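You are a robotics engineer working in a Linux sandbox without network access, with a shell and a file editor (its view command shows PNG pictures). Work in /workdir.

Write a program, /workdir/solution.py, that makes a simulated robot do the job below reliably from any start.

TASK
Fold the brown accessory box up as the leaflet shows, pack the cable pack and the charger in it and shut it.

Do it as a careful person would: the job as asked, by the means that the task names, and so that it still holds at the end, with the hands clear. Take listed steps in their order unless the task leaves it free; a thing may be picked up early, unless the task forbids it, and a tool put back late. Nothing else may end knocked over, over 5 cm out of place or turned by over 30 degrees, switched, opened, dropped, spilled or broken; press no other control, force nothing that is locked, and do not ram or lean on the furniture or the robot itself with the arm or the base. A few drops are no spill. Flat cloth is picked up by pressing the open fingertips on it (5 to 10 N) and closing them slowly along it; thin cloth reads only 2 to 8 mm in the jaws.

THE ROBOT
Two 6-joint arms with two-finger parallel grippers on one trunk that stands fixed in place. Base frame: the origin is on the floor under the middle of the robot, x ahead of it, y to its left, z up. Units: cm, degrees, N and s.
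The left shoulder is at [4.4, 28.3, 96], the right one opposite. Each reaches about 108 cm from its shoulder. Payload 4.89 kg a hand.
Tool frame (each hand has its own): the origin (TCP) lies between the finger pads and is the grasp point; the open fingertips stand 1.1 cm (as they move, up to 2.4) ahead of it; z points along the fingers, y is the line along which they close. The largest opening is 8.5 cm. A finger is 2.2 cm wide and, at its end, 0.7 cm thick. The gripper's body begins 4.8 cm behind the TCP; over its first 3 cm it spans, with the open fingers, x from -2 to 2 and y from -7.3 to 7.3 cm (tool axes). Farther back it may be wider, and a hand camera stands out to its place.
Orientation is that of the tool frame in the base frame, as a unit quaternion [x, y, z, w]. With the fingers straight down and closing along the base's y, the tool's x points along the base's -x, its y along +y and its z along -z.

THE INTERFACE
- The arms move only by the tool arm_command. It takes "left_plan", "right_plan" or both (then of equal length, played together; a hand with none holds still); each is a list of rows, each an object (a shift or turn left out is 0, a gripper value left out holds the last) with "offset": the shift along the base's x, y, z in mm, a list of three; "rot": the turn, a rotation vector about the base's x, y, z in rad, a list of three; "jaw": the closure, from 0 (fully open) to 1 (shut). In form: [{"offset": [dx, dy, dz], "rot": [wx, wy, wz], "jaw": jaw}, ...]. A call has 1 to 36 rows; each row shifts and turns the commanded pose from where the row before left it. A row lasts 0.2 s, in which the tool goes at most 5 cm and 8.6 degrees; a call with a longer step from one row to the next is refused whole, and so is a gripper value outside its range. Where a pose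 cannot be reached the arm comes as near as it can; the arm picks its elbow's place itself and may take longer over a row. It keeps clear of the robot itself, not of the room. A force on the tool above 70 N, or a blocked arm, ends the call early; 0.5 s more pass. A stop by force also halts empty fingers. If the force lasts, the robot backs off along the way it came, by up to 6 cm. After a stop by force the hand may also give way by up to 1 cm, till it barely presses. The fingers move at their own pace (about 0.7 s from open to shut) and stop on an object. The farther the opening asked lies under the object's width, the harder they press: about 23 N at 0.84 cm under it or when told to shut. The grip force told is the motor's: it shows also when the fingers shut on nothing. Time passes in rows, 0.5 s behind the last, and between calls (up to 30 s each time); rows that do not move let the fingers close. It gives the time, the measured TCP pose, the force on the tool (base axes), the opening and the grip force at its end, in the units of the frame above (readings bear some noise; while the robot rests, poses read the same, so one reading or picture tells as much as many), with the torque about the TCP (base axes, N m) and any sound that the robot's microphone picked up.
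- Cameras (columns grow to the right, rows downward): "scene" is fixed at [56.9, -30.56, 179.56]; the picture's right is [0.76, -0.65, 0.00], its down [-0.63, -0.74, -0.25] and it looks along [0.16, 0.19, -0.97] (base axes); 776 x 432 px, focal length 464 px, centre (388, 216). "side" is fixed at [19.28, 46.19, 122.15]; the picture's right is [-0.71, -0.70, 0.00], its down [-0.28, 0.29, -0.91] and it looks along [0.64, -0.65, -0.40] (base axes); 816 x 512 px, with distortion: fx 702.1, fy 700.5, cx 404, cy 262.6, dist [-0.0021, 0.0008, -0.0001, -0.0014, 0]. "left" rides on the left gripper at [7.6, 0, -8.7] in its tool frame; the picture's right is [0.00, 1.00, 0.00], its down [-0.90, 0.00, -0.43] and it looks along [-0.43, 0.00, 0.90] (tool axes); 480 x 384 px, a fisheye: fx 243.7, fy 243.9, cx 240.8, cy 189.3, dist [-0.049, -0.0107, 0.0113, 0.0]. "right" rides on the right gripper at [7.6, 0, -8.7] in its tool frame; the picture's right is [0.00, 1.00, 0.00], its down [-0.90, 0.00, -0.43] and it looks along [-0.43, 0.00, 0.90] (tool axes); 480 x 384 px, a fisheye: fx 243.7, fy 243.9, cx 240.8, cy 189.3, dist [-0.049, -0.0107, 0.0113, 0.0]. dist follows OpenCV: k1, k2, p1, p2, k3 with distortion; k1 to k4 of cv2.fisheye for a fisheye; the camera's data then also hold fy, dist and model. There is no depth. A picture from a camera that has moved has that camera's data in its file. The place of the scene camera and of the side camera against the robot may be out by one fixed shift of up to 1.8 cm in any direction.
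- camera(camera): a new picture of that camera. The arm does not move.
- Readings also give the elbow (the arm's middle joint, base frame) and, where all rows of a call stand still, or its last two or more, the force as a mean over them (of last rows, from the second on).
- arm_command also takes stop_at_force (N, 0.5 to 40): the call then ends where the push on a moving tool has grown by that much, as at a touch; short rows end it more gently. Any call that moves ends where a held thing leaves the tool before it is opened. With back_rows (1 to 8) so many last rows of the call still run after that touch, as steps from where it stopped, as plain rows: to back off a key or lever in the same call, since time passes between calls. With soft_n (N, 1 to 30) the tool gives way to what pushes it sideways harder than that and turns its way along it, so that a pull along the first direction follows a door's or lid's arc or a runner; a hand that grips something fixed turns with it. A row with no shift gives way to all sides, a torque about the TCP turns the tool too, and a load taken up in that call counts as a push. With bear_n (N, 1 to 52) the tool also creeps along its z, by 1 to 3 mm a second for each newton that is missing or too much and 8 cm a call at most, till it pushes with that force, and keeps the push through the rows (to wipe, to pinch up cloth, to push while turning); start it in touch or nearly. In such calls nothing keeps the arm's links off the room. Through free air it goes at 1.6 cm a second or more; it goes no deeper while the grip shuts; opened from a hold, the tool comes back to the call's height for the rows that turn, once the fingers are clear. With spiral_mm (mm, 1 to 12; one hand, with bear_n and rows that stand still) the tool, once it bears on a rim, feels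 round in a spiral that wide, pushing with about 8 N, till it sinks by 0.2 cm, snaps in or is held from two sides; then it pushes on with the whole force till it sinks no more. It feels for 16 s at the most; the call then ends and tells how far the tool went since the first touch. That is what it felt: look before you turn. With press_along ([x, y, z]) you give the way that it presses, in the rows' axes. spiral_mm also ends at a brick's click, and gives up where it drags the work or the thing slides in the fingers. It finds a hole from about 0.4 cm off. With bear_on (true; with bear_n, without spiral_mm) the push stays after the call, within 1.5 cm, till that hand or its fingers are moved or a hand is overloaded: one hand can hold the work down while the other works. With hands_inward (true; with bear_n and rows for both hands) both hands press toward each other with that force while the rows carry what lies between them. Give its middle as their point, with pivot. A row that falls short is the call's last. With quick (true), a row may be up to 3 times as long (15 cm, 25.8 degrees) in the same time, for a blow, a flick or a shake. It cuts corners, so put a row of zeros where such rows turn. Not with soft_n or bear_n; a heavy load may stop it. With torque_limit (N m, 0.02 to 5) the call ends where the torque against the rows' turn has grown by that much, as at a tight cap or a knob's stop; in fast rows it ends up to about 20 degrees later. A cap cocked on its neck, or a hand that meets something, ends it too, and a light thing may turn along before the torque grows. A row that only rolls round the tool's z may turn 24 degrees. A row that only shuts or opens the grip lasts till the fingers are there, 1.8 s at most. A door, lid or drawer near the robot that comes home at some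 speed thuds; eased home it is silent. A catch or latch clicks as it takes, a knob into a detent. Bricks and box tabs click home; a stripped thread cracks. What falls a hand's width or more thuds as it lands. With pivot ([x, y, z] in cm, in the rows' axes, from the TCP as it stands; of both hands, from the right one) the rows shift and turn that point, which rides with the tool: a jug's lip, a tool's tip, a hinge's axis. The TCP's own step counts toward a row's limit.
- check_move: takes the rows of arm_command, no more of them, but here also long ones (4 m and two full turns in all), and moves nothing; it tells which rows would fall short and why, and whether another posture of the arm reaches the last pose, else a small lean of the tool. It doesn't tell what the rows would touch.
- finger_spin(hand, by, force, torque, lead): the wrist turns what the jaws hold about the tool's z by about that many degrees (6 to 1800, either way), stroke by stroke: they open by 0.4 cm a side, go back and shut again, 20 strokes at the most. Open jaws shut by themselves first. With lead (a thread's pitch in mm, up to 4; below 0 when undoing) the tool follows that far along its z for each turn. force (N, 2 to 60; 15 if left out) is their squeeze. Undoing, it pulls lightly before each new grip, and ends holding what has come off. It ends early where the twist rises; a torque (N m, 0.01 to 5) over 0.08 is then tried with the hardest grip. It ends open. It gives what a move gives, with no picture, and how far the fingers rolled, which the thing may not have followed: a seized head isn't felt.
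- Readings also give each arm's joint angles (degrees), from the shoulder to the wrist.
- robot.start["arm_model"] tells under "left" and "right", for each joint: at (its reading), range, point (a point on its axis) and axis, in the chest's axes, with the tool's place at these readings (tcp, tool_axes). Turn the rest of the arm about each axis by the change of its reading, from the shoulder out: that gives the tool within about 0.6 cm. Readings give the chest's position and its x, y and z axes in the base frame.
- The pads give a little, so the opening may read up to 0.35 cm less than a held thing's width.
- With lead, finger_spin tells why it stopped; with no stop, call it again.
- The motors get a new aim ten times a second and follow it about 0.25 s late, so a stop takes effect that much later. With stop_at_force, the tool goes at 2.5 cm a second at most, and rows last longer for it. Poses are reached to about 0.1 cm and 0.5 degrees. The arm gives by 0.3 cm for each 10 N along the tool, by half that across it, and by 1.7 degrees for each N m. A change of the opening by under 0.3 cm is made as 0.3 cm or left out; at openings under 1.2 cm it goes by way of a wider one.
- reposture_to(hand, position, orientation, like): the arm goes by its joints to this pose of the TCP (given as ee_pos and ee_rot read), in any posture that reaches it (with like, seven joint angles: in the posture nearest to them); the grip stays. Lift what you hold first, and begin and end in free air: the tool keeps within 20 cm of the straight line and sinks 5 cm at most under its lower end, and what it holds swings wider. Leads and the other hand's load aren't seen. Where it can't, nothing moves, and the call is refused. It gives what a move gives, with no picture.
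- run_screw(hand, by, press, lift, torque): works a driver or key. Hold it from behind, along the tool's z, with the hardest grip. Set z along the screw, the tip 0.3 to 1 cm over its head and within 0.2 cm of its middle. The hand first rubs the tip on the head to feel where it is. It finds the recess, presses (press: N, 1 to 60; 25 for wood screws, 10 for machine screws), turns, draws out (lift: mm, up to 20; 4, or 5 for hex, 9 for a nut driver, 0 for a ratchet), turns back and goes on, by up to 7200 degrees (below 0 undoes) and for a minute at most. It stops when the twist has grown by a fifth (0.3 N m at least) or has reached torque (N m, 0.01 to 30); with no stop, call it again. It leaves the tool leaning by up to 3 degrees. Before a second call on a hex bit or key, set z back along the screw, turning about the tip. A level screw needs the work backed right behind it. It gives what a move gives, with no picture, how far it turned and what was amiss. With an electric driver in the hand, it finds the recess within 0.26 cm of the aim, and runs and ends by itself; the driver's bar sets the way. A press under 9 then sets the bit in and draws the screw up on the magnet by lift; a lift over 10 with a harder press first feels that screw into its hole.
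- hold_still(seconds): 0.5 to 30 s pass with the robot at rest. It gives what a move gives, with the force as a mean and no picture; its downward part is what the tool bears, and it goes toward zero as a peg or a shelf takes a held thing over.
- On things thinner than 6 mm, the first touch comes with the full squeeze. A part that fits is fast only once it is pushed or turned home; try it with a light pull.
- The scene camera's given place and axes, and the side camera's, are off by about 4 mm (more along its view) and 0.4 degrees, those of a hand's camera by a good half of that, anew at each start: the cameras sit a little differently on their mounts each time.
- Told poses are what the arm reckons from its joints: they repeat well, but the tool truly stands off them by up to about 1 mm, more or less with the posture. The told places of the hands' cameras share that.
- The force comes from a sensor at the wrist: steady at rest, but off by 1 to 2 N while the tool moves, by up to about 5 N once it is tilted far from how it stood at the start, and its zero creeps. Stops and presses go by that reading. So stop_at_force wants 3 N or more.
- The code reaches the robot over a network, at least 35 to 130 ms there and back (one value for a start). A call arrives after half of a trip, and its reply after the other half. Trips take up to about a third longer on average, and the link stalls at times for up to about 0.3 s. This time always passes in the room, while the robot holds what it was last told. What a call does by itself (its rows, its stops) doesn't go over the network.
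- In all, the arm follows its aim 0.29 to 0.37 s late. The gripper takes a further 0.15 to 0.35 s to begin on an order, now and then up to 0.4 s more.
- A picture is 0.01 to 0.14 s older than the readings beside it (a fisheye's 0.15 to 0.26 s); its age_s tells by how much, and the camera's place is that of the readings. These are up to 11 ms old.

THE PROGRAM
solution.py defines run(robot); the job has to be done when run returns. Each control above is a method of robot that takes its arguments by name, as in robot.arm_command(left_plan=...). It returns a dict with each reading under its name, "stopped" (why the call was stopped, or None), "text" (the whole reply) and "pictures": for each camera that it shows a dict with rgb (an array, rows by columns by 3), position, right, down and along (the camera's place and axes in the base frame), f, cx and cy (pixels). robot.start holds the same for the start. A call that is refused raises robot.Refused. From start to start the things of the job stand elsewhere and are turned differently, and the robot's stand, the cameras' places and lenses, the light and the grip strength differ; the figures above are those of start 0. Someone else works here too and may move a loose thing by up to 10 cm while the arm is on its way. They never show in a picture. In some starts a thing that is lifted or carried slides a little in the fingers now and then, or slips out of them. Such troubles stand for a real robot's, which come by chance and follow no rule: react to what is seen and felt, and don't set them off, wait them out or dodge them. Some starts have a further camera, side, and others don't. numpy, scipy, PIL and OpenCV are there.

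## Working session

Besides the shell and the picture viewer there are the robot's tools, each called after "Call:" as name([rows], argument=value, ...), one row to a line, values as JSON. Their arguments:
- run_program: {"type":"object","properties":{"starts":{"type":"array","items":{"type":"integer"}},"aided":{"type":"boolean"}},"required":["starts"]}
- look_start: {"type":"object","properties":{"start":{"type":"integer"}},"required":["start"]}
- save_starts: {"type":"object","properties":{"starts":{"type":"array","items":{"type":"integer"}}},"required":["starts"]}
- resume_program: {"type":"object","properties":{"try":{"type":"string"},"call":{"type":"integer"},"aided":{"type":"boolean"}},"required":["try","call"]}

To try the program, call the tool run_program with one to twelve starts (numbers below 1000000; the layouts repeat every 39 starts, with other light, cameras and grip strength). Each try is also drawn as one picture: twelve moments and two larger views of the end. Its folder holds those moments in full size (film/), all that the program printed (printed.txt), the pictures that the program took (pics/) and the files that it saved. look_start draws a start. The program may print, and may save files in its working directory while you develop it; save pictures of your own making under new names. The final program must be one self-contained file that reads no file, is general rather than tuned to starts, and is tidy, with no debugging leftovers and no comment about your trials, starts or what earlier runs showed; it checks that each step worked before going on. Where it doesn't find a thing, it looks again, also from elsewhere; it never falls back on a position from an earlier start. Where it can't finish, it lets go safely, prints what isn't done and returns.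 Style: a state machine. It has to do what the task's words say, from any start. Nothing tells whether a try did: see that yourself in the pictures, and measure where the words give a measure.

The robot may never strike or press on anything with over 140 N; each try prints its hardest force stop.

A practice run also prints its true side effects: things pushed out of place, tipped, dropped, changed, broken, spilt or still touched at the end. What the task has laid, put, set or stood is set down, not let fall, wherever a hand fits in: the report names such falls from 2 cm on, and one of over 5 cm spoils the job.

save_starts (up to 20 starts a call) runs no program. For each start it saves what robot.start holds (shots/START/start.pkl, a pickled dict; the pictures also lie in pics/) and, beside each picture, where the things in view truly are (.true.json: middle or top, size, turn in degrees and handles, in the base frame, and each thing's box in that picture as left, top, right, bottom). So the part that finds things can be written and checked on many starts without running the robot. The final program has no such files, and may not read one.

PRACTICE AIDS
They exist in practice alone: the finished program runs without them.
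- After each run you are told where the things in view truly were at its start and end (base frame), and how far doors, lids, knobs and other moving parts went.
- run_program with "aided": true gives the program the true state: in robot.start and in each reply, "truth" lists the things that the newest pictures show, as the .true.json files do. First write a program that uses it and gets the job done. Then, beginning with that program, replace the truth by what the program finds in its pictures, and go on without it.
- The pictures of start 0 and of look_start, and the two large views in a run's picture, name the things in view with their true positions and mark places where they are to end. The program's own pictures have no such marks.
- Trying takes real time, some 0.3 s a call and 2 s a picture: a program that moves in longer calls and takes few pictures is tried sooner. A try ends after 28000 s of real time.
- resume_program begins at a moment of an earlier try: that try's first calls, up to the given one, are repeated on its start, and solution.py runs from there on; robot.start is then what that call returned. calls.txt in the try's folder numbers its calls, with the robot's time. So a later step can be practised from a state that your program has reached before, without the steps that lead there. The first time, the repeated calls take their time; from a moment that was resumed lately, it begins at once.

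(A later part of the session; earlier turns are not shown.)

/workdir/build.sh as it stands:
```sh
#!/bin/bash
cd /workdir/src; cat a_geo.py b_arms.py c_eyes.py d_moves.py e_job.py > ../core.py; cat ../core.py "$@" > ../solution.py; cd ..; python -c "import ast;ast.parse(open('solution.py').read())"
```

```bash
cd /workdir && cat src/d_moves.py
```

```text
# ----------------------------------------------------------------------------------- folding

CREASE_TIME = 5.0


class Flap:
    """A panel that lies flat and that one hand lifts by its free edge and pushes over.

    Its frame has x from that edge toward the crease. Each further attempt meets the edge at another level."""

    def __init__(self, arms, hand, frame, hinge, azimuth, length, attempt):
        self.arms, self.hand, self.length = arms, hand, length
        self.level = (0.0, 0.12, -0.1)[attempt % 3]
        self.frame = Frame(*frame.to_base([*hinge, 0])[:2], frame.yaw + azimuth)
        self.flip = rz(180 if abs(wrapped(self.frame.yaw)) > 135 else 0)

    def touch(self, angle, radius, point=TOE, tilt=rz(0), force=(0, 0, 0), opening=None):
        """Sets a point of the fingers on the panel's outer face as it stands at this angle."""
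        at = (-radius * cosd(angle) - CARD / 2 * sind(angle), point[1],
              self.level + CARD / 2 + radius * sind(angle) - CARD / 2 * cosd(angle))
        return aim(self.hand, self.frame, at, tilt * tool(180) * self.flip,
                   self.flip.apply(np.array(point, float)), force, opening)

    def beside(self):
        return self.touch(0, self.length + 0.7, (-1.1, -1.7, 2.4), rz(3), opening=2.0)

    def lift(self, push, speed):
        """Raises the panel to 40 degrees.

        One fingertip pushes on the cut edge and draws it up a little by friction; the hand then
        rolls so that the other one takes over lower down."""
        first, second, edge = (-1.1, -1.7, 2.4), (-1.1, 1.7, 2.0), self.length
        start = np.degrees(0.55 / edge)
        beside = self.beside()
        self.arms.travel(self.hand, beside)
        self.arms.move(self.hand, beside._replace(tip=beside.tip + UP), speed=12)
        self.arms.move(self.hand, beside, speed=3)
        path = [self.touch(0, edge, first, rz(3))]
        path += [self.touch(0, edge, first, rz(3), (10, 0, -1))] * 2
        path += [self.touch(start / 2, edge, first, rx(-4) * rz(3), (push, 0, 0.5)),
                 self.touch(start, edge, first, rx(-8) * rz(3), (push, 0, 1)),
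                 self.touch(start, edge, first, rx(-8), (push, 0, 1))]
        path += [self.touch(angle, edge, second, rz(-3) * rx(-8), (push - 1, 0, 0.5))
                 for angle in (start, 10, 14, 18, 24, 30, 40)]
        self.arms.move(self.hand, *path, speed=speed)

    def push(self, angle, force):
        tilt = ry(np.interp(angle, [150, 180], [0, 5]))
        return self.touch(angle, self.length - 1.2, TOE, tilt, force * np.array([sind(angle), 0, cosd(angle)]))

    def crease(self, top, force, seconds):
        """Lifts the panel, bends it over to the top angle, keeps it there and lets it spring back."""
        self.lift(10, 20)
        path = [self.touch(50, self.length, (-1.1, 1.7, 2.0), rz(-3) * rx(-8), (9, 0, -2))]
        path += [self.touch(angle, self.length, TOE - depth * UP, force=(push, 0, -2))
                 for angle, depth, push in ((58, 0.3, 8), (66, 0.6, 7), (74, 0.9, 6), (82, 1.2, 5))]
        self.arms.move(self.hand, *path, *self.sweep(90, top, force), rest=2)
        self.let_back(top, seconds)

    def crease_again(self, now, top, force, seconds):
        """Bends a panel that already stands over once more."""
        outside = self.touch(12, self.length + 0.8, opening=2.0)
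        self.arms.travel(self.hand, outside)
        self.arms.lower(self.hand, outside, 6.5)
        self.arms.move(self.hand, *self.sweep(min(now, 80), top, force), speed=6, rest=2)
        self.let_back(top, seconds)

    def sweep(self, begin, end, force):
        return [self.push(angle, force) for angle in np.linspace(begin, end, int(abs(end - begin) / 8) + 2)]

    def let_back(self, top, seconds):
        if seconds:
            self.arms.wait(seconds)
        path = self.sweep(top, 85, 0) + [self.touch(50, self.length + 0.8)]
        self.arms.move(self.hand, *path, path[-1]._replace(tip=path[-1].tip + 6 * UP))


class Folder:
    """The two-handed moves on the box. Each takes the box's frame as it was last seen."""

    def __init__(self, arms):
        self.arms = arms

    def hold(self, hand, frame, at, lean, force):
        """Presses the box down with one hand, leaning away from the other, which looks on."""
        other = OTHER[hand]
        other_goal = vantage(other, frame, (2.5, at[1] - 17 * SIGN[hand], 20), 180)
        rotation = tool(180 - 90 * SIGN[hand], SIGN[hand] * lean)
        above = aim(hand, frame, np.add(at, UP), rotation, HEEL, opening=0.0)
        self.arms.travel_both({hand: above, other: other_goal})
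        self.arms.move(hand, above, speed=10)
        self.arms.move(hand, aim(hand, frame, at, rotation, HEEL),
                       aim(hand, frame, at, rotation, HEEL, -force * UP), speed=3)
        if not 0.4 * force < self.arms.force(hand)[2] < force + 20:
            raise Fault("the holding hand does not bear on the box as it should")

    def drag(self, hand, box, side, stations):
        """Pinches a standing side and slides the box through the given frames."""
        turns = np.array([box.yaw, stations[-1].yaw]) - 180 + 20 * SIGN[hand]
        azimuth = min((-270, -90, 90, 270, 450), key=lambda choice: abs(choice + turns).max())
        at = np.array([side * 10.15, 0, 2.2])
        around = aim(hand, box, at, tool(azimuth), opening=4.0)
        self.arms.travel(hand, around)
        self.arms.lower(hand, around, 6.5)
        self.arms.grip(hand, 0.0)
        self.arms.move(hand, *[aim(hand, frame, at + 0.15 * UP, tool(azimuth)) for frame in [box] + stations],
                       aim(hand, stations[-1], at, tool(azimuth)), speed=6)
        self.arms.grip(hand, 3.5)

    def ear_aim(self, hand, box, side, end, angle):
        """The shut fingers against the outer face of an ear that is bent by this angle."""
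        radius, stand_off = 4.2, CARD / 2 + 1.1 * abs(sind(angle)) + 1.3 * abs(cosd(angle))
        at = (side * (10.15 - radius * sind(angle) + stand_off * cosd(angle)),
              end * (7.81 + radius * cosd(angle) + stand_off * sind(angle)), 2.2)
        return aim(hand, box, at, tool(180 - 90 * end), opening=0.0)

    def crease_ear(self, hand, box, side, end, top):
        begin = max(box.angles[EAR[side, end]] - 30, -65)
        path = [self.ear_aim(hand, box, side, end, angle) for angle in np.linspace(begin, top, 20)]
        back = [self.ear_aim(hand, box, side, end, angle) for angle in np.linspace(top, 65, 8)]
        self.arms.travel(hand, path[0], 8.5)
        self.arms.lower(hand, path[0], 6.2)
        self.arms.move(hand, *path, speed=8, rest=1)
        self.arms.wait(CREASE_TIME)
        self.arms.move(hand, *back, back[-1]._replace(tip=back[-1].tip + 6.3 * UP))

    def square_side(self, box, side):
        """Pushes a side that leans outward upright."""
        outside = aim(LEFT, box, (side * 13.5, 4, 4), tool(90), opening=0.0)
        self.arms.travel(LEFT, outside, 8.5)
        self.arms.lower(LEFT, outside, 6.2)
        flank = np.array([0, -side * 1.3, 1.0])
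        self.arms.move(LEFT, aim(LEFT, box, (side * 10.2, 4, 5.4), tool(90), flank, (-side * 6, 0, 0)),
                       speed=2, rest=4)
        self.arms.move(LEFT, outside, speed=5)

    @staticmethod
    def inner_wall(front, roll, radius):
        """A point on the inner wall's outer face; roll is the bend of both creases of the wall top."""
        top = np.interp(roll, [0, 70, 120, 180], [0, 60, 62, 85])
        return folded("inner", (0, 14.13 + radius, 0), {"front": front, "top": top, "inner": roll - top})

    def crease_front(self, box, attempt):
        """Raises the front wall against the ears and bends the inner wall in over them."""
        def over(front, roll, force, lean):
            point = TIP + [np.interp(front + roll + lean, [172, 188], [-1.1, 1.1]), 0, 0]
            return aim(LEFT, box, self.inner_wall(front, roll, 3.8), tool(90, lean), point,
                       force * slope(front + roll + 90))

        flap = Flap(self.arms, LEFT, box, (0, 8.15), 270, 11.1, attempt)
        flap.lift(8, 4)
        path = [flap.touch(angle, flap.length, TOE - depth * UP, ry(-lean), (3, 0, 0))
                for angle, depth, lean in ((50, 0.6, 15), (60, 1.2, 25), (70, 1.5, 25))]
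        self.arms.move(LEFT, *path, *[over(front, 8, 2, 15) for front in (75, 83, 90)], speed=3.5)
        self.arms.move(LEFT, *[over(91, roll, 6, np.interp(roll, [20, 70], [15, 0])) for roll in range(30, 141, 10)],
                       speed=2.5)
        self.arms.wait(CREASE_TIME)
        self.arms.move(LEFT, aim(LEFT, box, (0, 3, 7), tool(90)), aim(LEFT, box, (0, 5, 11), tool(90)), speed=4)

    def roll_front(self, box):
        """Takes the creased wall between the open fingers and closes it over the ears like a book."""
        def straddle(at, opening, lean, force=(0, 0, 0)):
            return aim(LEFT, box, at, tool(180, lean), np.array([0, opening / 2, tip_length(opening)]), force, opening)

        def wall(front):
            return folded("front", (0, 11.97, 0), {"front": front})

        def close(goal, speed, rest):
            # The wall gives way between the pads, which the robot may take for a lost grip.
            for _ in range(4):
                stop = self.arms.attempt({LEFT: [goal]}, speed=speed, rest=rest)
                if not stop:
                    return
                if "left the tool" not in stop:
                    raise Fault(stop)

        self.arms.move(LEFT, aim(LEFT, box, (0, 10, 14), tool(180), opening=8.4),
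                       straddle((0, 15.3, 9), 8.4, 30))
        self.arms.move(LEFT, straddle((0, 13.8, 2.6), 8.4, 30), speed=10)
        path = [straddle(wall(front), 8.4, lean, (0, -5, 0)) for front, lean in ((60, 30), (75, 30), (90, 35))]
        self.arms.move(LEFT, straddle((0, 11.2, 2.7), 8.4, 30), *path, speed=2.5)
        for opening in (7.4, 6.4, 5.5, 4.8):
            close(straddle(wall(90), opening, 35, (0, -5, 0)), 0.5, 1)
        for roll, radius, lean in ((95, 3.9, 20), (110, 4.1, 12), (125, 4.2, 6), (140, 4.3, 0),
                                   (150, 4.4, -3), (160, 4.5, -5)):
            inner = np.array([0, 7.5, 5.47]) + radius * slope(90 + roll) + CARD / 2 * slope(roll)
            opening = (8.3 - inner[1]) / cosd(lean)
            outer = inner + opening * slope(-lean)
            close(straddle(outer, opening, lean, -2 * sind(roll) * UP), 1.5, 2)
        for opening, lean in ((2.1, -4), (1.6, -2), (1.2, 0), (0.9, 0)):
            close(straddle(outer, opening, lean), 0.5, 2)
        close(self.arms.told[LEFT]._replace(opening=0.0), 1, 5)
        thickness = self.arms.opening(LEFT)
        self.arms.grip(LEFT, 3.0)
        if not 0.6 < thickness < 1.5:
            raise Fault("the inner wall did not close on the ears")

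    def press_tabs(self, box, u):
        """Presses on the wall top, so that the tabs click into their slots."""
        at = np.array([u, 7.7, WALL_HEIGHT])
        above = aim(LEFT, box, at + 1.5 * UP, tool(180), opening=0.0)
        self.arms.travel(LEFT, above, 8.5)
        self.arms.move(LEFT, above, rest=2)
        self.arms.move(LEFT, aim(LEFT, box, at, tool(180), force=-28 * UP), speed=2, rest=8)

    def lid_aim(self, box, angle, radius, lean):
        """The right fingers' toe at this angle and distance from the back wall's foot."""
        at = np.array([0, -8.15, CARD / 2]) + radius * slope(180 - angle)
        return aim(RIGHT, box, at, tool(270, -lean), TOE, opening=2.0)

    def loosen_lid(self, box):
        """Swings the flat lid up by its flap, so that it stays far enough off the table to get under it."""
        def pinch(bend, radius=2.0, opening=None):
            flap = np.interp(bend, [0, 36], [65, 50])
            at = folded("flap", (0, -28.76 - radius, CARD / 2), {"back": bend, "lid": bend, "flap": flap})
            return aim(RIGHT, box, at, tool(180, 2 * bend + flap - 90), opening=opening)

        now = (box.angles["back"] + box.angles["lid"]) / 2
        self.arms.travel(RIGHT, pinch(now, 7, 3.0))
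        self.arms.move(RIGHT, pinch(now, 6), speed=10)
        self.arms.move(RIGHT, pinch(now), speed=2.5, stop_at_force=6)
        self.arms.grip(RIGHT, 0.0)
        self.arms.move(RIGHT, *[pinch(bend) for bend in np.linspace(now, 36, 10)], speed=7)
        self.arms.wait(CREASE_TIME)
        self.arms.move(RIGHT, *[pinch(bend) for bend in (30, 25, 20)], speed=7)
        self.arms.grip(RIGHT, 3.0)
        self.arms.move(RIGHT, pinch(20, 8), speed=8)

    def push_lid(self, box, lid, force, back=90, radius=5.5):
        at = folded("lid", (0, -13.45 - radius, 0), {"back": back, "lid": lid})
        return aim(RIGHT, box, at, tool(270, -np.clip(150 - back - lid, 0, 36)), TOE, force * slope(90 - back - lid))

    def raise_lid(self, box):
        """Gets under the lid, stands the back wall up and brings the lid half way down."""
        self.arms.move(RIGHT, *[self.lid_aim(box, angle, 27, 40) for angle in (55, 40, 25, 10)])
        self.arms.move(RIGHT, *[self.lid_aim(box, angle, 18.5, np.interp(angle, [35, 65], [40, 36]))
                                for angle in np.linspace(11, 88, 9)], speed=8)
        self.arms.move(RIGHT, self.push_lid(box, 15, 3, back=78), self.push_lid(box, 12, 4),
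                       *[self.push_lid(box, lid, 4) for lid in (25, 38, 50)], speed=4)

    def tuck_lid(self, box):
        """The left hand bends the flap in behind the front wall while the right brings the lid down."""
        def tuck(lid, flap, force):
            at = folded("flap", (0, -31.3, 0), {"back": 90, "lid": lid, "flap": flap})
            return aim(LEFT, box, at, tool(90, 22), TOE, force * slope(190))

        self.arms.move(LEFT, self.arms.at_height(LEFT, 7.3), speed=6)
        self.arms.move(LEFT, aim(LEFT, box, (0, 15, 9), tool(90, 42)), aim(LEFT, box, (0, 14, 18), tool(90, 22)),
                       tuck(40, 60, 0))
        self.arms.move(LEFT, tuck(45, 60, 0), tuck(50, 62, 0), speed=3)
        steps = ((53, 72, 1), (56, 84, 2), (59, 95, 3), (63, 104, 4), (68, 104, 4), (73, 103, 4), (78, 100, 4))
        self.arms.together({LEFT: [tuck(*step) for step in steps],
                            RIGHT: [self.push_lid(box, lid + 1, 4) for lid, _, _ in steps]}, speed=2, stop_at_force=20)
        aside = self.arms.shifted(LEFT, rz(box.yaw).apply([0, 2.0, 0.3]))
        self.arms.together({LEFT: [aside], RIGHT: [self.push_lid(box, 82, 6)]}, speed=2, stop_at_force=20)
        self.arms.move(RIGHT, self.push_lid(box, 86, 6), self.push_lid(box, 90, 3), speed=1, stop_at_force=30)
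        self.arms.wait(CREASE_TIME)
```

```bash
cd /workdir && cat src/e_job.py
```

```text
# --------------------------------------------------------------------------- picking and placing

def overlap(corners, others):
    plan = Plan(corners.mean(axis=0), (9, 9), 0.1)
    return (plan.fill([corners]) & plan.fill(others)).any()


def grasp_rotation(item, azimuth, along, across):
    """The tool over an item, in the item's frame, leaning along and across the finger pads."""
    return rz(azimuth - item.yaw) * ry(along) * rx(-across) * tool(0)


def choose_grasp(item, narrow_only):
    """The most upright grasp that the left arm reaches: its lean, rotation, tip height and width."""
    home = bearing(shoulder(LEFT) - item.origin) % 360
    options = []
    for turn, width in ((0, item.size[1]), (90, item.size[0])):
        if turn and (narrow_only or width > WIDE_OPEN - 1.5):
            continue
        azimuth = home + wrapped(item.yaw + turn - home, 180)
        options += [(along + 3 * across + turn / 4, azimuth, along, across * np.sign(home - azimuth), width)
                    for along in range(0, 37, 4) for across in range(0, 19, 3)]
    for cost, azimuth, along, across, width in sorted(options):
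        rotation = grasp_rotation(item, azimuth, along, across)
        height = (item.foot + 0.45 + tip_length(width) - TIP[2] + 1.1 * sind(along)
                  + (width / 2 + 0.7) * sind(abs(across)) - 0.2 * (across != 0))
        if all(in_reach(LEFT, item.to_base([0, 0, z]), rz(item.yaw) * rotation) for z in (height, CLEAR_HEIGHT)):
            return cost, rotation, height, width
    raise Fault(f"the {item.name} is out of reach")


# ---------------------------------------------------------------------------------------- job

WORK_Y = -6.5
TABLE_PLAN = Plan((74, 2), (32, 55), 0.15)
LOOKOUTS = ((66, 25, 36), (76, 14, 26), (72, 42, 30), (56, 20, 36))
ASIDE = [(dx, dy) for dy in (30, 36, 42) for dx in (-3, 9, 3, 14)]
FRONT_STAGES = {"flat": (0, 0, 0), "raised": (45, 0, 0), "creased": (52, 57, 21), "hooked": (70, 70, 50),
                "locked": (90, 90, 90)}
STEPS = {"survey": "finding the things", "fold_sides": "folding the sides", "fold_ears": "folding the ears",
         "fold_front": "folding the front wall", "fold_wings": "folding the lid's wings and flap",
         "pack": "packing the cable pack and the charger", "shut": "shutting the box"}


class Job:
    """The state machine. Each state looks, does one piece of work and returns the next state."""

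    def __init__(self, robot):
        self.arms = Arms(robot)
        self.eyes = Eyes(robot)
        self.folder = Folder(self.arms)
        self.box = None
        self.work = None
        self.table_end = None
        self.items = {}
        self.views = []
        self.tries = Counter()
        self.refused = robot.Refused

    def run(self):
        state = self.survey
        try:
            while state:
                state = self.step(state)
        except GiveUp as reason:
            self.let_go()
            left = list(STEPS.values())[list(STEPS).index(state.__name__):]
            print(f"Stopped, as {reason}. Not done: {', '.join(left)}.")

    def step(self, state):
        try:
            return state()
        except (Fault, self.refused) as fault:
            print(f"Trouble in {STEPS[state.__name__]}: {fault}")
            self.count(STEPS[state.__name__], 7)
            self.let_go()
            return state

    def count(self, what, most=4):
        """Counts a try at something; returns how many there were before."""
        self.tries[what] += 1
        if self.tries[what] > most:
            raise GiveUp(f"{what} failed {most} times")
        return self.tries[what] - 1

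    def let_go(self):
        """Sets down what is carried, opens the fingers and lifts both hands clear."""
        if self.arms.grips(LEFT) and self.arms.opening(LEFT) > 4:
            self.arms.attempt({LEFT: [self.arms.at_height(LEFT, 0)]}, speed=2.5, stop_at_force=4)
        for hand in filter(self.arms.grips, HANDS):
            opened = self.arms.told[hand]._replace(opening=self.arms.opening(hand) + 1.5)
            self.arms.attempt({hand: [opened]}, rest=2)
        for _ in range(3):
            if not self.arms.attempt({hand: [self.arms.at_height(hand, 20)] for hand in HANDS}, speed=8):
                break

    # ---- looking

    def facing(self):
        """The box's frame, turned round if need be so that v points to the robot's left."""
        return Frame(self.box.x, self.box.y, wrapped(self.box.yaw, 180))

    def overlook(self, frame, left, right, azimuths=(180, 180)):
        self.arms.travel_both({hand: vantage(hand, frame, at, azimuth)
                               for hand, at, azimuth in zip(HANDS, (left, right), azimuths)}, 14)
        self.views = self.eyes.take(*HANDS)
        return self.views

    def look(self, *panels, shapes=({},), v=0):
        """Finds the box, picks the best of the shapes that it may have and measures the given panels."""
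        for u, height in ((2.5, 21), (-4, 28), (6, 24)):
            views = self.overlook(self.facing(), (u, v + 10.5, height), (u, v - 10.5, height))
            fits = [locate_box(views, self.box.bent(shape)) for shape in shapes]
            box = max(fits, key=lambda fit: support(views, fit))
            for name in panels:
                box = measure_panel(views, box, name)
            box = fit_box(views, box, (4, 2))
            if support(views, box) > 0.6:
                moved, self.box = box.distance(self.box), box
                if moved < 4:
                    return
        raise Fault("the box is not seen as it should be")

    def reach_over(self, goal):
        """Brings the left hand above a goal, with the right one out of its way."""
        aside = vantage(RIGHT, Frame(), (66, min(goal.tip[1], WORK_Y) - 28, 24), 180)
        self.arms.travel_both({LEFT: goal, RIGHT: aside})

    def seek(self, item):
        """Finds an item in the last pictures, near where it was, or else anywhere from further places."""
        around = Plan(item.origin, (18, 18), 0.15) if item.name in self.items else TABLE_PLAN
        found = find_item(self.views, item, around)
        for place in LOOKOUTS:
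            if found is None:
                self.reach_over(vantage(LEFT, Frame(), place, 180))
                self.views = self.eyes.take(LEFT, "scene")
                found = find_item(self.views, item, TABLE_PLAN)
        if found is None:
            raise GiveUp(f"the {item.name} is nowhere to be seen")
        self.items[item.name] = self.grounded(found)

    def grounded(self, item):
        return replace(item, foot=CARD if self.is_inside(item) else 0.0)

    def hold(self, hand, at, lean=25, force=34):
        """Presses the box down and makes sure that it still lies where it was seen."""
        self.folder.hold(hand, self.facing(), at, lean, force)
        seen = locate_box(self.eyes.take(OTHER[hand]), self.box)
        if seen.distance(self.box) > 0.8 or abs(wrapped(seen.yaw - self.box.yaw)) > 3:
            raise Fault("the box has moved")
        self.box = replace(seen, angles=self.box.angles)

    # ---- arranging the place of work

    def stations(self):
        """The frames through which the blank slides to the place of work, clear of what stands behind."""
        turn = wrapped(self.box.yaw)
        outline = self.box.from_base(np.concatenate(self.box.solids())) - BLANK_MIDDLE
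        begin, end = self.box.to_base(BLANK_MIDDLE), self.work.to_base(BLANK_MIDDLE)
        frames = []
        for part in np.linspace(0, 1, 4 + int(abs(turn) / 8)):
            yaw = turn * (1 - part)
            x = min(end[0], end[0] + 22 - rz(yaw).apply(outline)[:, 0].max())
            frames.append(self.box.placed(np.array([x, begin[1] + part * (end[1] - begin[1])]), yaw))
        return frames

    def in_the_way(self, item):
        corners = item.footprint()
        for frame in [self.box] + self.stations():
            u, v, _ = frame.from_base(corners).T
            if u.min() < 19.5 and u.max() > -19.5 and v.min() < 24.5 and v.max() > -36:
                return True
        return choose_grasp(item, False)[0] > 0

    def put_aside(self, item):
        """Puts an item on a free place left of the blank, or else moves the other one to make room."""
        self.count(f"putting the {item.name} aside", 6)
        for thing in (item, self.other(item)):
            for dx, dy in ASIDE:
                place = replace(thing, x=self.work.x + dx, y=WORK_Y + dy, yaw=180, foot=0.0)
                if (place.y < self.table_end - 4.5 and place.distance(self.other(thing)) > 11.5
                        and not self.in_the_way(place)):
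                    self.carry(thing.name, place, 3.0, False)
                    return
        raise GiveUp(f"there is no room to put the {item.name} aside")

    def slide_box(self, side):
        self.count("sliding the box into place", 6)
        self.box.yaw = wrapped(self.box.yaw)
        self.arms.travel(LEFT, aim(LEFT, self.work, (0, 30, 21), tool(180)))
        self.folder.drag(RIGHT, self.box, side, self.stations())
        self.box = replace(self.box, x=self.work.x, y=self.work.y, yaw=self.work.yaw)

    def nearer_side(self):
        return -1 if abs(wrapped(self.box.yaw)) < 90 else 1

    def prepare(self, *panels, **how):
        """Looks, clears the items away and, once it can be gripped by a side, slides the box into place."""
        while True:
            self.look(*panels, **how)
            blocking = []
            if self.box.angles["front"] < 80:
                for item in list(self.items.values()):
                    self.seek(item)
                blocking = [item for item in self.items.values() if self.in_the_way(item)]
            astray = self.box.distance(self.work) > 2.5 or abs(wrapped(self.box.yaw)) > 5
            if blocking:
                self.put_aside(max(blocking, key=lambda item: item.y))
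            elif astray and self.box.angles[SIDE[self.nearer_side()]] > 75:
                self.slide_box(self.nearer_side())
            else:
                return

    # ---- states

    def survey(self):
        """Finds the blank, the table's edge and the items, and how the hand cameras sit on their mounts."""
        x, y, height = LOOKOUTS[self.count("finding the blank")]
        self.eyes.mounts.clear()
        wide = self.overlook(Frame(), (x, y, height), (x, y - 60, height))
        self.box = search_box(wide, Box(x, y - 30), range(0, 360, 4))
        if support(wide, self.box) < 0.5:
            raise Fault("the blank is not seen")
        for item in ITEMS:
            self.seek(item)
        edge = find_table_edge(wide, self.box)
        self.work = Frame(np.clip(edge + 10.5, 60, 76), WORK_Y, 0)
        things = self.box.solids() + [item.footprint() for item in self.items.values()]
        self.table_end = find_table_end(wide[0], edge, things)
        views = (wide + self.overlook(self.facing(), (-3, 9, 19), (-3, -16, 19), (90, 270))
                 + self.overlook(self.facing(), (2.5, 10.5, 21), (2.5, -10.5, 21)))
        self.box = fit_box(views, self.box, (8, 5, 3, 3, 2), tune_mounts=True)
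        if any(locate_box([view], self.box).distance(self.box) > 0.3 for view in views):
            raise Fault("the blank has moved between the pictures")
        return self.fold_sides

    def fold_sides(self):
        self.prepare(*SIDE.values())
        nearer = self.nearer_side()
        for side in (nearer, -nearer):
            now = self.box.angles[SIDE[side]]
            if now < 84:
                attempt = self.count(f"folding the {SIDE[side]}", 5)
                away = -side * nearer
                self.hold(LEFT, (0, 4.6, CARD))
                flap = Flap(self.arms, RIGHT, self.facing(), (away * 10.15, -4), 90 + 90 * away, 5.32, attempt)
                if now < 35:
                    flap.crease(158, 8, CREASE_TIME)
                else:
                    flap.crease_again(now, 164, 10, CREASE_TIME)
                self.box = self.box.bent({SIDE[side]: 90, EAR[side, 1]: -38, EAR[side, -1]: -38})
                return self.fold_sides
        return self.fold_ears

    def fold_ears(self):
        self.prepare(*SIDE.values(), *EAR.values())
        for end, hand in ((-1, RIGHT), (1, LEFT)):
            sides = [side for side in (1, -1) if self.box.angles[EAR[side, end]] < 78]
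            if sides:
                self.hold(OTHER[hand], (0, -4 * end, CARD))
                for side in sides:
                    top = 150 + 5 * self.count(f"folding the {EAR[side, end]}")
                    self.folder.crease_ear(hand, self.box, side, end, top)
                    self.box = self.box.bent({EAR[side, end]: 85})
                return self.fold_ears
        sides = [side for side in (-1, 1) if self.box.angles[SIDE[side]] < 88]
        if not sides or self.tries["standing the sides upright"] == 2:
            return self.fold_front
        self.count("standing the sides upright")
        self.hold(RIGHT, (0, -4, CARD))
        for side in sides:
            self.folder.square_side(self.box, side)
        return self.fold_ears

    def fold_front(self):
        self.prepare("front", shapes=[dict(zip(("front", "top", "inner"), stage)) for stage in FRONT_STAGES.values()])
        now = self.box.angles["front"]
        if now > 85:
            return self.fold_wings
        self.hold(RIGHT, (0, -4, CARD))
        if now < 30 or not self.box.angles["top"]:
            self.folder.crease_front(self.box, self.count("raising the front wall", 5))
        else:
            self.count("locking the front wall")
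            self.folder.roll_front(self.box)
            for u in (0, -5.5, 5.5):
                self.folder.press_tabs(self.box, u)
                if self.arms.clicks >= 2:
                    break
        return self.fold_front

    def fold_wings(self):
        self.prepare(*WING.values(), "flap", v=-12.5)
        for side in (-1, 1):
            now = self.box.angles[WING[side]]
            if now < 90:
                attempt = self.count(f"folding the {WING[side]}", 5)
                self.hold(LEFT, (-side * 1.5, -19.4, CARD), 30)
                flap = Flap(self.arms, RIGHT, self.box, (side * 9.7, -24), 90 + 90 * side, 4.55, attempt)
                if now < 35:
                    flap.crease(163, 3, CREASE_TIME)
                else:
                    flap.crease_again(now, 172, 4, CREASE_TIME)
                self.box = self.box.bent({WING[side]: 95})
                return self.fold_wings
        if self.box.angles["flap"] < 35:
            attempt = self.count("folding the flap", 5)
            self.hold(LEFT, (0, -16, CARD), 30)
            # The flap is only bent a little: its spring is what holds the lid shut.
            Flap(self.arms, RIGHT, self.box, (0, -28.76), 90, 4.55, attempt).crease(116, 3, 0)
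            self.box = self.box.bent({"flap": 58})
            return self.fold_wings
        return self.pack

    def pack(self):
        self.prepare()
        self.take_stock()
        for name, item in self.items.items():
            if self.is_packed(item):
                continue
            self.count(f"packing the {name}", 10)
            if not item.flat:
                self.rake(item)
            elif self.hand_fits(item):
                self.carry(name, self.berth(item), WALL_HEIGHT + 1.5, True)
            elif self.is_inside(item):
                self.pry(item)
            else:
                self.count("making room before the box", 2)
                self.work.y -= 5
            return self.pack
        if self.work.y != WORK_Y:
            self.work.y = WORK_Y
            return self.pack
        return self.shut

    def shut(self):
        self.look(shapes=[{"back": back, "lid": lid} for back, lid in ((88, 92), (86, 80), (70, 60), (55, 50),
                                                                        (35, 30), (15, 20), (0, 0))])
        if self.box.angles["back"] + self.box.angles["lid"] > 172:
            return None
        self.count("shutting the lid")
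        self.hold(LEFT, (0, 7.8, WALL_HEIGHT), 45, 20)
        if self.box.angles["back"] < 10:
            self.folder.loosen_lid(self.box)
        self.folder.raise_lid(self.box)
        self.folder.tuck_lid(self.box)
        self.box = self.box.bent({"flap": 85})
        return self.shut

    # ---- handling the things to pack

    def other(self, item):
        return next(other for other in self.items.values() if other.name != item.name)

    def berth(self, item):
        u, v, yaw = PACKED[item.name]
        x, y, _ = self.box.to_base((u, v, 0))
        return replace(item, x=x, y=y, yaw=self.box.yaw + yaw, foot=CARD)

    def is_inside(self, item):
        u, v, _ = self.box.from_base(item.origin)
        return abs(u) < 10 and -29 < v < 8

    def is_packed(self, item):
        """Whether it lies flat in the box, clear of the lid's wings and flap and of the other item's place."""
        other = self.other(item)
        taken = self.berth(other).rectangle(other.size[0] + 1, 7.5)
        u, v, _ = self.box.from_base(item.footprint()).T
        return (item.flat and abs(u).max() < 8.6 and -7.6 < v.min() and v.max() < 6.2
                and (self.is_inside(other) or not overlap(item.footprint(), [taken])))

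    def hand_fits(self, item):
        walls = [solid for solid in self.box.solids() if solid[:, 2].max() > TABLE_Z + 3]
        return not (overlap(item.rectangle(4.4, 14.2), walls)
                    or overlap(item.rectangle(2.6, 8.4), [self.other(item).footprint()]))

    def take_stock(self):
        """Finds both items in or before the box, and whether they lie flat."""
        views, plan = self.views, Plan(self.box.to_base((0, 8, 0)), (17, 22), 0.15)
        for item in list(self.items.values()):
            lying, anyhow = find_item(views, item, plan), glimpse_item(views, item, plan)
            at_wall = anyhow and abs(self.box.from_base(anyhow.origin)[1] - 7.8) < 7
            raked_in_vain = at_wall and not item.flat and item.distance(anyhow) < 1
            if at_wall and (lying is None or anyhow.foot > 1.2 and not raked_in_vain):
                self.items[item.name] = replace(anyhow, foot=item.foot)
            else:
                self.seek(item)

    def rake(self, item):
        """Draws an item that rests on or against the front wall away from it, so that it lies down."""
        u, v, _ = self.box.from_base(item.origin)
        path = [aim(LEFT, self.box, (u, 7.8 + np.sign(v - 7.8) * away, height), tool(90), opening=3.0)
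                for away, height in ((-6, 6), (2, 6), (2, 3))]
        self.reach_over(path[0])
        self.arms.attempt({LEFT: path}, speed=2, stop_at_force=6)
        self.arms.attempt({LEFT: [self.arms.shifted(LEFT, (path[1].tip - path[0].tip) / 2)]}, speed=2, stop_at_force=10)

    def pry(self, item):
        """Straddles the wall that an item in the box lies close to and pushes it off with a finger's back."""
        u, v, _ = self.box.from_base(item.footprint()).T
        _, wall, outward, azimuth = min((7.3 - v.max(), (u.mean(), 7.3, 0), (0, 1, 0), 180),
                                        (10 - u.max(), (10, v.mean(), 0), (1, 0, 0), 90),
                                        (10 + u.min(), (-10, v.mean(), 0), (-1, 0, 0), 90))
        stroke = 1.8 if self.is_inside(self.other(item)) else 4.4
        path = [aim(LEFT, self.box, wall + out * np.array(outward) + height * UP, tool(azimuth), opening=6.0)
                for out, height in ((2.6, 4), (3.3, 2.5), (3.3, 0.4), (3 - stroke, 0.4))]
        self.reach_over(path[0])
        self.arms.attempt({LEFT: path}, speed=2, stop_at_force=8)

    def set_down(self, place, rotation, height, lift):
        """Lowers the held item till it touches; returns whether that was on the ground of this place."""
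        self.arms.move(LEFT, self.arms.at_height(LEFT, height + lift),
                       aim(LEFT, place, (height + lift) * UP, rotation), speed=15)
        ground, load = aim(LEFT, place, (height + place.foot - 0.5) * UP, rotation), self.arms.force(LEFT)[2]
        for _ in range(2):
            stop = self.arms.attempt({LEFT: [ground]}, speed=2, stop_at_force=5)
            if not self.arms.grips(LEFT):
                raise Fault(f"the {place.name} has slipped out of the fingers")
            if self.arms.told[LEFT].tip[2] < ground.tip[2] + 1.9:
                return bool(stop) or self.arms.force(LEFT)[2] > load + 2
        return False

    def sight(self, name, narrow_only):
        """Brings the open left hand over an item and looks till it is seen right below."""
        for _ in range(4):
            item = self.items[name]
            above = aim(LEFT, item, (0, 0, 0), choose_grasp(item, narrow_only)[1], opening=WIDE_OPEN)
            self.reach_over(above)
            self.views = self.eyes.take(LEFT)
            seen = find_item(self.views, item, Plan(item.origin, (12, 12), 0.08))
            if seen is None:
                self.seek(item)
                continue
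            self.items[name] = self.grounded(seen)
            if item.distance(seen) < 2 and abs(wrapped(item.yaw - seen.yaw, 180)) < 15:
                return self.items[name]
        raise Fault(f"the {name} is not seen where it was")

    def carry(self, name, place, lift, narrow_only):
        item = self.sight(name, narrow_only)
        _, rotation, height, width = choose_grasp(item, narrow_only)
        around = aim(LEFT, item, height * UP, rotation, opening=width + 1.9)
        self.arms.travel(LEFT, around)
        self.arms.lower(LEFT, around, item.foot + item.size[2] + 1)
        self.arms.grip(LEFT, width - 0.7)
        if abs(self.arms.opening(LEFT) - width + 0.1) > 0.45:
            raise Fault(f"the {name} is not between the fingers")
        azimuth = attitude(rotation)[2]
        place = replace(place, yaw=170 + wrapped(place.yaw + azimuth - 170, 180) - azimuth)
        height -= item.foot
        if self.set_down(place, rotation, height, lift):
            self.items[name] = place
        else:
            self.set_down(item, rotation, height, lift)
        self.arms.grip(LEFT, width + 1.0)


def run(robot):
    Job(robot).run()
```

```bash
cd /workdir && grep " look " runs/052_start137/log.txt | tail -22 | cut -c1-160; tail -3 runs/052_start137/log.txt | cut -c1-160; ./build.sh && grep -n "open(\|pickle\|truth\|print(" solution.py; wc -l solution.py; python -m pyflakes solution.py 2>&1 | head
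```

```text
50 93.8 look 75.9,-19.7,8 s0.96 ns93
60 118.3 look 64.1,-6.5,-0 s0.92 ns92
74 152.0 look 64.0,-6.5,-0 s0.93 fs91 ns92
77 154.3 look 64.1,-6.5,-0 s0.93 fs91 ns92 ffe-33 nfe-39 fbe-31 nbe-38
96 209.5 look 64.1,-6.5,-0 s0.94 fs84 ns87 ffe-33 nfe-39 fbe83 nbe82
115 265.4 look 64.1,-6.5,-0 s0.96 fs85 ns87 ffe84 nfe83 fbe82 nbe84
132 301.2 look 64.1,-6.5,-0 s0.96 fs92 ns94 ffe83 nfe84 fbe82 nbe82
135 307.2 look 64.1,-6.5,-0 s0.96 
150 355.2 look 64.2,-6.5,-0 s0.96 
165 404.0 look 64.2,-6.5,-0 s0.96 
180 452.4 look 64.2,-6.5,0 s0.96 
195 501.3 look 64.2,-6.6,0 s0.96 front51
226 565.3 look 64.3,-6.5,0 s0.97 front91
229 569.5 look 64.3,-6.6,0 s0.98 
243 607.8 look 64.2,-6.6,0 s0.98 nw98
257 644.5 look 64.3,-6.6,0 s0.98 fw97 nw98
270 674.7 look 64.3,-6.5,0 s0.98 fw98 nw98 flap59
273 678.2 look 64.3,-6.5,0 s0.98 
285 703.8 look 64.3,-6.5,0 s0.97 
297 727.9 look 64.3,-6.5,0 s0.97 
300 730.0 look 64.3,-6.5,0 s0.96 
326 804.5 look 64.1,-6.5,-0 s0.89 
323 800.1 step/shut/tuck_lid  lF1,1,1 rF-0,-1,4  
324 804.5 look/look/overlook/travel_both  L(2.5,10.6,21.0) F-0,0,0 w8.5 R(2.5,-10.5,21.0) F-0,-0,-0 w8.5  
326 804.5 look 64.1,-6.5,-0 s0.89 
180:    def footprint(self):
1062:            print(f"Stopped, as {reason}. Not done: {', '.join(left)}.")
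1068:            print(f"Trouble in {STEPS[state.__name__]}: {fault}")
1162:        corners = item.footprint()
1222:        things = self.box.solids() + [item.footprint() for item in self.items.values()]
1363:        u, v, _ = self.box.from_base(item.footprint()).T
1365:                and (self.is_inside(other) or not overlap(item.footprint(), [taken])))
1370:                    or overlap(item.rectangle(2.6, 8.4), [self.other(item).footprint()]))
1395:        u, v, _ = self.box.from_base(item.footprint()).T
1454 solution.py
python3.13: No module named pyflakes
```

```bash
cd /workdir && awk '$1>=136 && $1<=195' runs/052_start137/log.txt | cut -c1-160; echo; for d in runs/05[012]_* runs/049_*; do echo -n "$d: "; grep -c "crease_front/lift/travel" $d/log.txt; done
```

```text
136 313.7 hold/hold/hold/travel_both  L(2.5,13.0,20.0) F-0,-0,0 w8.5 R(-0.0,-3.0,10.1) F0,-0,-0 w0.0  
137 315.4 hold/hold/hold  lF-0,-0,0 R(-0.0,-3.0,1.8) F0,-0,0 w0.0  
138 317.1 hold/hold/hold  lF-0,-0,0 R(-0.0,-3.0,0.7) F-4,0,33 w0.0  
139 317.1 held 64.1,-6.5,-0  
140 320.6 crease_front/lift/travel  L(-0.1,21.1,10.0) F0,-1,0 w2.0 rF-3,0,33  
141 322.1 fold_front/crease_front/lift  L(-0.2,21.1,1.0) F-0,0,0 w2.0 rF-4,0,33  
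142 323.2 fold_front/crease_front/lift  L(-0.1,21.1,0.0) F-0,0,0 w2.0 rF-4,0,33  
143 328.4 fold_front/crease_front/lift  L(-0.0,17.6,7.0) F-1,0,-0 w2.0 rF-3,0,33  
144 332.1 step/fold_front/crease_front  L(-0.0,8.7,9.6) F0,1,0 w2.0 rF-3,1,32  
145 338.5 step/fold_front/crease_front  L(-0.0,4.1,2.6) F0,-0,0 w2.0 rF-3,0,33  
146 344.0 step/fold_front/crease_front  lF0,0,0 rF-3,0,32  
147 347.1 step/fold_front/crease_front  L(0.0,5.0,11.0) F-0,-0,-0 w2.0 rF-3,0,32  
148 355.2 look/look/overlook/travel_both  L(2.5,10.5,21.0) F-0,-0,0 w8.5 R(2.5,-10.5,21.1) F0,0,0 w8.5  
150 355.2 look 64.2,-6.5,-0 s0.96 
151 362.3 hold/hold/hold/travel_both  L(2.5,13.0,20.0) F-0,0,0 w8.5 R(-0.0,-3.0,10.0) F0,0,-0 w0.0  
152 364.1 hold/hold/hold  lF-0,-0,0 R(0.0,-3.0,1.8) F0,-0,-0 w0.0  
153 365.8 hold/hold/hold  lF-0,-0,0 R(-0.0,-3.0,0.7) F-3,0,33 w0.0  
154 365.8 held 64.1,-6.5,-0  
155 369.2 crease_front/lift/travel  L(-0.1,21.2,10.0) F0,-0,0 w2.0 rF-3,0,32  
156 370.7 fold_front/crease_front/lift  L(-0.1,21.1,1.2) F-0,-0,0 w2.0 rF-3,0,33  
157 371.8 fold_front/crease_front/lift  L(-0.1,21.1,0.1) F-0,-0,0 w2.0 rF-3,0,32  
158 377.0 fold_front/crease_front/lift  L(-0.0,17.7,7.1) F-0,0,-0 w2.0 rF-3,0,33  
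159 380.7 step/fold_front/crease_front  L(-0.0,8.7,9.5) F1,1,0 w2.0 rF-3,0,33  
160 387.0 step/fold_front/crease_front  L(0.0,4.0,2.6) F-1,-0,1 w2.0 rF-2,0,32  
161 392.6 step/fold_front/crease_front  lF-1,-0,0 rF-2,0,32  
162 395.7 step/fold_front/crease_front  L(0.0,5.0,11.0) F-0,-0,-0 w2.0 rF-2,0,32  
163 404.0 look/look/overlook/travel_both  L(2.5,10.5,20.9) F0,0,-0 w8.5 R(2.5,-10.5,21.0) F0,-0,-0 w8.5  
165 404.0 look 64.2,-6.5,-0 s0.96 
166 410.7 hold/hold/hold/travel_both  L(2.5,13.0,20.0) F-0,-0,0 w8.5 R(0.0,-3.0,10.1) F0,-0,-0 w0.0  
167 412.4 hold/hold/hold  lF-1,-0,0 R(-0.0,-3.0,1.8) F0,0,-0 w0.0  
168 414.2 hold/hold/hold  lF-1,-0,0 R(-0.0,-3.0,0.7) F-4,0,33 w0.0  
169 414.2 held 64.1,-6.5,-0  
170 417.6 crease_front/lift/travel  L(-0.1,21.2,10.0) F0,-0,1 w2.0 rF-4,0,33  
171 419.1 fold_front/crease_front/lift  L(-0.1,21.1,0.9) F-0,0,1 w2.0 rF-4,1,33  
172 420.2 fold_front/crease_front/lift  L(-0.1,21.1,-0.0) F-0,0,1 w2.0 rF-3,1,33  
173 425.4 fold_front/crease_front/lift  L(0.0,17.7,6.9) F-1,0,0 w2.0 rF-3,0,33  
174 429.2 step/fold_front/crease_front  L(-0.0,8.7,9.5) F0,1,1 w2.0 rF-3,1,33  
175 435.5 step/fold_front/crease_front  L(0.0,4.0,2.6) F0,-0,1 w2.0 rF-3,0,32  
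176 441.1 step/fold_front/crease_front  lF0,-0,0 rF-3,1,33  
177 444.2 step/fold_front/crease_front  L(-0.0,5.0,10.9) F-1,-0,0 w2.0 rF-3,1,33  
178 452.4 look/look/overlook/travel_both  L(2.5,10.5,21.0) F-1,-0,-0 w8.5 R(2.5,-10.5,21.0) F-0,-0,-0 w8.5  
180 452.4 look 64.2,-6.5,0 s0.96 
181 459.8 hold/hold/hold/travel_both  L(2.5,13.0,20.0) F-1,-0,0 w8.5 R(0.0,-3.0,10.1) F0,-0,0 w0.0  
182 461.5 hold/hold/hold  lF-1,-0,1 R(0.0,-3.0,1.8) F0,-0,-0 w0.0  
183 463.2 hold/hold/hold  lF-1,-0,0 R(-0.0,-3.0,0.7) F-3,1,33 w0.0  
184 463.2 held 64.2,-6.5,-0  
185 467.6 crease_front/lift/travel  L(-0.0,21.1,10.0) F-0,0,0 w2.0 rF-3,1,33  
186 470.1 fold_front/crease_front/lift  L(-0.0,21.1,1.0) F-0,0,0 w2.0 rF-3,1,33  
187 471.2 fold_front/crease_front/lift  L(-0.1,21.2,0.0) F-0,-0,0 w2.0 rF-3,1,33  
188 475.5 fold_front/crease_front/lift  L(0.0,17.7,7.0) F-1,3,-0 w2.0 rF-2,1,33  
189 479.2 step/fold_front/crease_front  L(0.0,8.7,9.6) F-0,2,1 w2.0 rF-2,1,33  
190 485.5 step/fold_front/crease_front  L(-0.0,3.8,2.8) F-1,-4,4 w2.0 rF-2,1,33  
191 491.1 step/fold_front/crease_front  lF-1,-3,4 rF-2,1,33  
192 494.2 step/fold_front/crease_front  L(0.0,5.0,11.0) F-1,-0,-0 w2.0 rF-2,1,33  
193 501.3 look/look/overlook/travel_both  L(2.5,10.4,21.0) F-1,0,0 w8.5 R(2.5,-10.5,21.1) F0,-0,-0 w8.5  
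195 501.3 look 64.2,-6.6,0 s0.96 front51

runs/050_start118: 1
runs/050_start123: 0
runs/050_start87: 1
runs/050_start88: 1
runs/050_start89: 1
runs/050_start90: 1
runs/050_start92: 1
runs/050_start93: 1
runs/051_start100: 1
runs/051_start101: 1
runs/051_start162: 1
runs/051_start94: 1
runs/051_start95: 1
runs/051_start96: 1
runs/051_start98: 0
runs/051_start99: 1
runs/052_start102: 1
runs/052_start104: 1
runs/052_start105: 1
runs/052_start106: 1
runs/052_start107: 1
runs/052_start109: 3
runs/052_start110: 1
runs/052_start137: 4
runs/049_start79: 1
runs/049_start81: 1
runs/049_start82: 1
runs/049_start84: 0
runs/049_start85: 1
runs/049_start86: 1
```

```bash
cd /workdir && cat src/dbg_truth.py src/dbg_cmp.py src/dbg_resume.py src/dbg_state.py; sed -n 135,146p runs/052_start137/calls.txt | cut -c1-200; ls runs/052_start137/pics | sed -n 1,60p | tr '\n' ' '
```

```text
# ---- practice only
import pickle, re
_N={'front wall':'front','wall top':'top','inner wall':'inner','back wall':'back','lid':'lid','lid flap':'flap'}
for _a,_b in(('left','far'),('right','near')):
    _N.update({_a+' side':_b+' side',_a+' lid wing':_b+' wing',_a+' front ear':_b+' front ear',_a+' back ear':_b+' back ear'})
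_PIV={'back wall':(0,-8.15),'front wall':(0,8.15),'left side':(10.15,0),'right side':(-10.15,0)}
_T={}; _n=[0]; _log=open('log.txt','w'); _A={}
def _eat(rep):
    t={x['name'].replace('brown accessory box ','').replace('brown accessory ',''):x for x in rep.get('truth') or []}; _T.update(t); return t
def _short(n): return ''.join(w[0] for w in n.split()) if ' ' in n else n
def _changes(A):
    now={_short(v):round(_T[k]['now']) for k,v in _N.items() if k in _T}
    if 'box' in _T: now['box']=(*_T['box']['centre'][:2],_T['box']['yaw'],_T['box']['tilt'])
    for k in('cable pack','charger'):
        if k in _T: now[k[:3]]=(*_T[k]['centre'],_T[k]['yaw'],_T[k]['tilt'])
    s=' '.join(f'{k}={v}' for k,v in now.items() if A.get(k,0)!=v).replace(', ',','); A.update(now); return s
def _tbox(t):
    A=[];B=[]
    if 'box' in t: A.append((0,0));B.append(t['box']['centre'][:2])
    for k,p in _PIV.items():
        if k in t: A.append(p);B.append(t[k]['pivot'][:2])
    for k,p in(('lid',(0,-13.45)),('lid flap',(0,-28.76))):
        if k in t and t[k]['pivot'][2]<74.5: A.append(p);B.append(t[k]['pivot'][:2])
    if len(A)<2: return _tbox(_T)
    A=np.array(A,float);B=np.array(B);a0,b0=A.mean(0),B.mean(0);M=(A-a0).T@(B-b0)
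    a=np.degrees(np.arctan2(M[0,1]-M[1,0],M[0,0]+M[1,1]));o=b0-rz(a).apply(np.r_[a0,0])[:2]
    return Box(o[0],o[1],a).bent({v:_T[k]['now'] for k,v in _N.items() if k in _T})
class _Robot:
    def __init__(s,r): s.r=r; s.start=r.start; s.Refused=r.Refused; s.t={}; s.pics=[]; s.n=0
    def note(s,rep,tag):
        import inspect
        s.n+=1; s.flush(); _eat(rep); s.time=rep['time_s']
        who='/'.join(f.function for f in inspect.stack()[3:9][::-1] if f.function not in('send','attempt','together','move','run','_run'))[-40:]
        f=lambda v,n=1:','.join('%.*f'%(n,x) for x in v)
        o=''
        for h in HANDS:
            tip=np.array(rep[h+'_ee_pos'])+Rotation.from_quat(rep[h+'_ee_rot']).apply(TIP)
            if _job and _job[0].box: tip=_job[0].box.from_base(tip)
            o+=f" {h[0].upper() if h in tag else h[0]}({f(tip)}) F{f(rep[h+'_ft_force'],0)} w{rep[h+'_grip_width']:.1f}" if h in tag else f" {h[0]}F{f(rep[h+'_ft_force'],0)}"
        extra=[l for l in rep['text'].split('\n') if not l.startswith(('left_','right_','left joints','right joints','chest','time_s','stops so far')) and 'as was asked' not in l]
        print(s.n,rep['time_s'],who,o,_changes(_A),' | '.join(extra)[:200],file=_log,flush=True); return rep
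    def flush(s):
        if s.pics:
            b=_tbox(s.t) if 'box' in _T else None
            pickle.dump(dict(pics=s.pics,box=b and (b.x,b.y,b.yaw,b.angles),items={k:_T[k] for k in('cable pack','charger') if k in _T},seen=list(s.t)),open('look%03d.pkl'%(s.n-1),'wb'))
        s.pics=[]; s.t={}
    def arm_command(s,**k): return s.note(s.r.arm_command(**k),' '.join(k))
    def hold_still(s,**k): return s.note(s.r.hold_still(**k),'')
    def camera(s,camera):
        s.n+=1; rep=s.r.camera(camera=camera); s.t.update(_eat(rep)); s.pics.append((camera,rep['pictures'][camera])); return rep
_job=[]; _run=run; _init=Job.__init__
def _ini(s,robot): _init(s,robot); _job.append(s)
Job.__init__=_ini
def run(robot):
    r=_Robot(robot); _eat(robot.start)
    try: _run(r)
    finally: r.n+=1; r.flush()
_B={}
def _cmp(s,tag,panels=()):
    r=s.eyes.robot
    if 'box' not in _T:
        print(r.n,r.time,tag,'%.1f,%.1f,%.0f'%(s.box.x,s.box.y,s.box.yaw),'s%.2f'%support(s.views,s.box)*(tag=='look'),' '.join(f'{_short(n)}{s.box.angles[n]:.0f}' for n in panels if s.box.angles[n]),file=_log); return
    t=_tbox(r.t); b=s.box; c=_changes(_B)
    e=' '.join(f'{_short(n)}{b.angles[n]-t.angles[n]:+.0f}' for n in panels if abs(b.angles[n]-t.angles[n])>2.5)
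    sup=support(s.views,b) if tag=='look' else 1
    bad=b.distance(t)>.15 or abs(wrapped(b.yaw-t.yaw))>.5 or e or sup<.8
    print(r.n,r.time,tag,c,f'ERR({b.x-t.x:.2f},{b.y-t.y:.2f},{wrapped(b.yaw-t.yaw):.1f}) s{sup:.2f} {e}',file=_log)
    if bad: print(r.n,tag,f'ERR({b.x-t.x:.2f},{b.y-t.y:.2f},{wrapped(b.yaw-t.yaw):.1f}) s{sup:.2f} {e}')
_look,_hold=Job.look,Job.hold
def look(s,*p,**k): _look(s,*p,**k); _cmp(s,'look',p)
def hold(s,*p,**k): _hold(s,*p,**k); _cmp(s,'held')
Job.look,Job.hold=look,hold
def _survey(s):
    v=s.eyes.take(LEFT,RIGHT,'scene'); s.box=_tbox(s.robot_t()) if hasattr(s,'robot_t') else _tbox(s.eyes.robot.t)
    for it in ITEMS:
        if it.name in _T:
            t=_T[it.name]; s.items[it.name]=replace(it,x=t['centre'][0],y=t['centre'][1],yaw=t['yaw']+90,foot=t['foot_top_z'][0]-74)
    s.work=Frame(s.box.x,s.box.y,0); s.backdrop=s.box.x+25
    return getattr(s,_STATE)
Job.survey=_survey
def _survey2(s):
    st=_survey(s); s.box=s.box.bent({k:0. for k,v in s.box.angles.items() if abs(v)<3})
    if s.box.angles['front']>80: s.box=s.box.bent({k:90. for k in [*EAR.values(),*SIDE.values(),'top','inner'] if not s.box.angles[k]})
    V=s.overlook(s.facing(),(-3,9,19),(-3,-16,19),(90,270))+s.overlook(s.facing(),(2.5,10.5,21),(2.5,-10.5,21))
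    s.box=fit_box(V,s.box,(8,5,3,3,2),True); return st
Job.survey=_survey2
_STATE='pack'
_DROPS={'cable pack':[],'charger':[11,4]}
135 307.3 s camera
136 313.7 s arm_command
137 315.4 s arm_command
138 317.1 s arm_command
139 317.1 s camera
140 320.6 s arm_command
141 322.1 s arm_command
142 323.2 s arm_command
143 328.4 s arm_command
144 332.1 s arm_command
145 338.5 s arm_command
146 344.0 s hold_still
000_left.json 000_left.png 000_right.json 000_right.png 000_scene.json 000_scene.png 000_side.json 000_side.png 002_left.json 002_left.png 003_right.json 003_right.png 006_left.json 006_left.png 007_right.json 007_right.png 009_left.json 009_left.png 010_right.json 010_right.png 013_left.json 013_left.png 014_right.json 014_right.png 016_left.json 016_left.png 028_left.json 028_left.png 029_right.json 029_right.png 031_left.json 031_left.png 044_left.json 044_left.png 045_right.json 045_right.png 050_right.json 050_right.png 063_left.json 063_left.png 064_right.json 064_right.png 077_left.json 077_left.png 078_right.json 078_right.png 083_right.json 083_right.png 095_left.json 095_left.png 096_right.json 096_right.png 098_left.json 098_left.png 099_right.json 099_right.png 104_right.json 104_right.png 122_left.json 122_left.png 
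```

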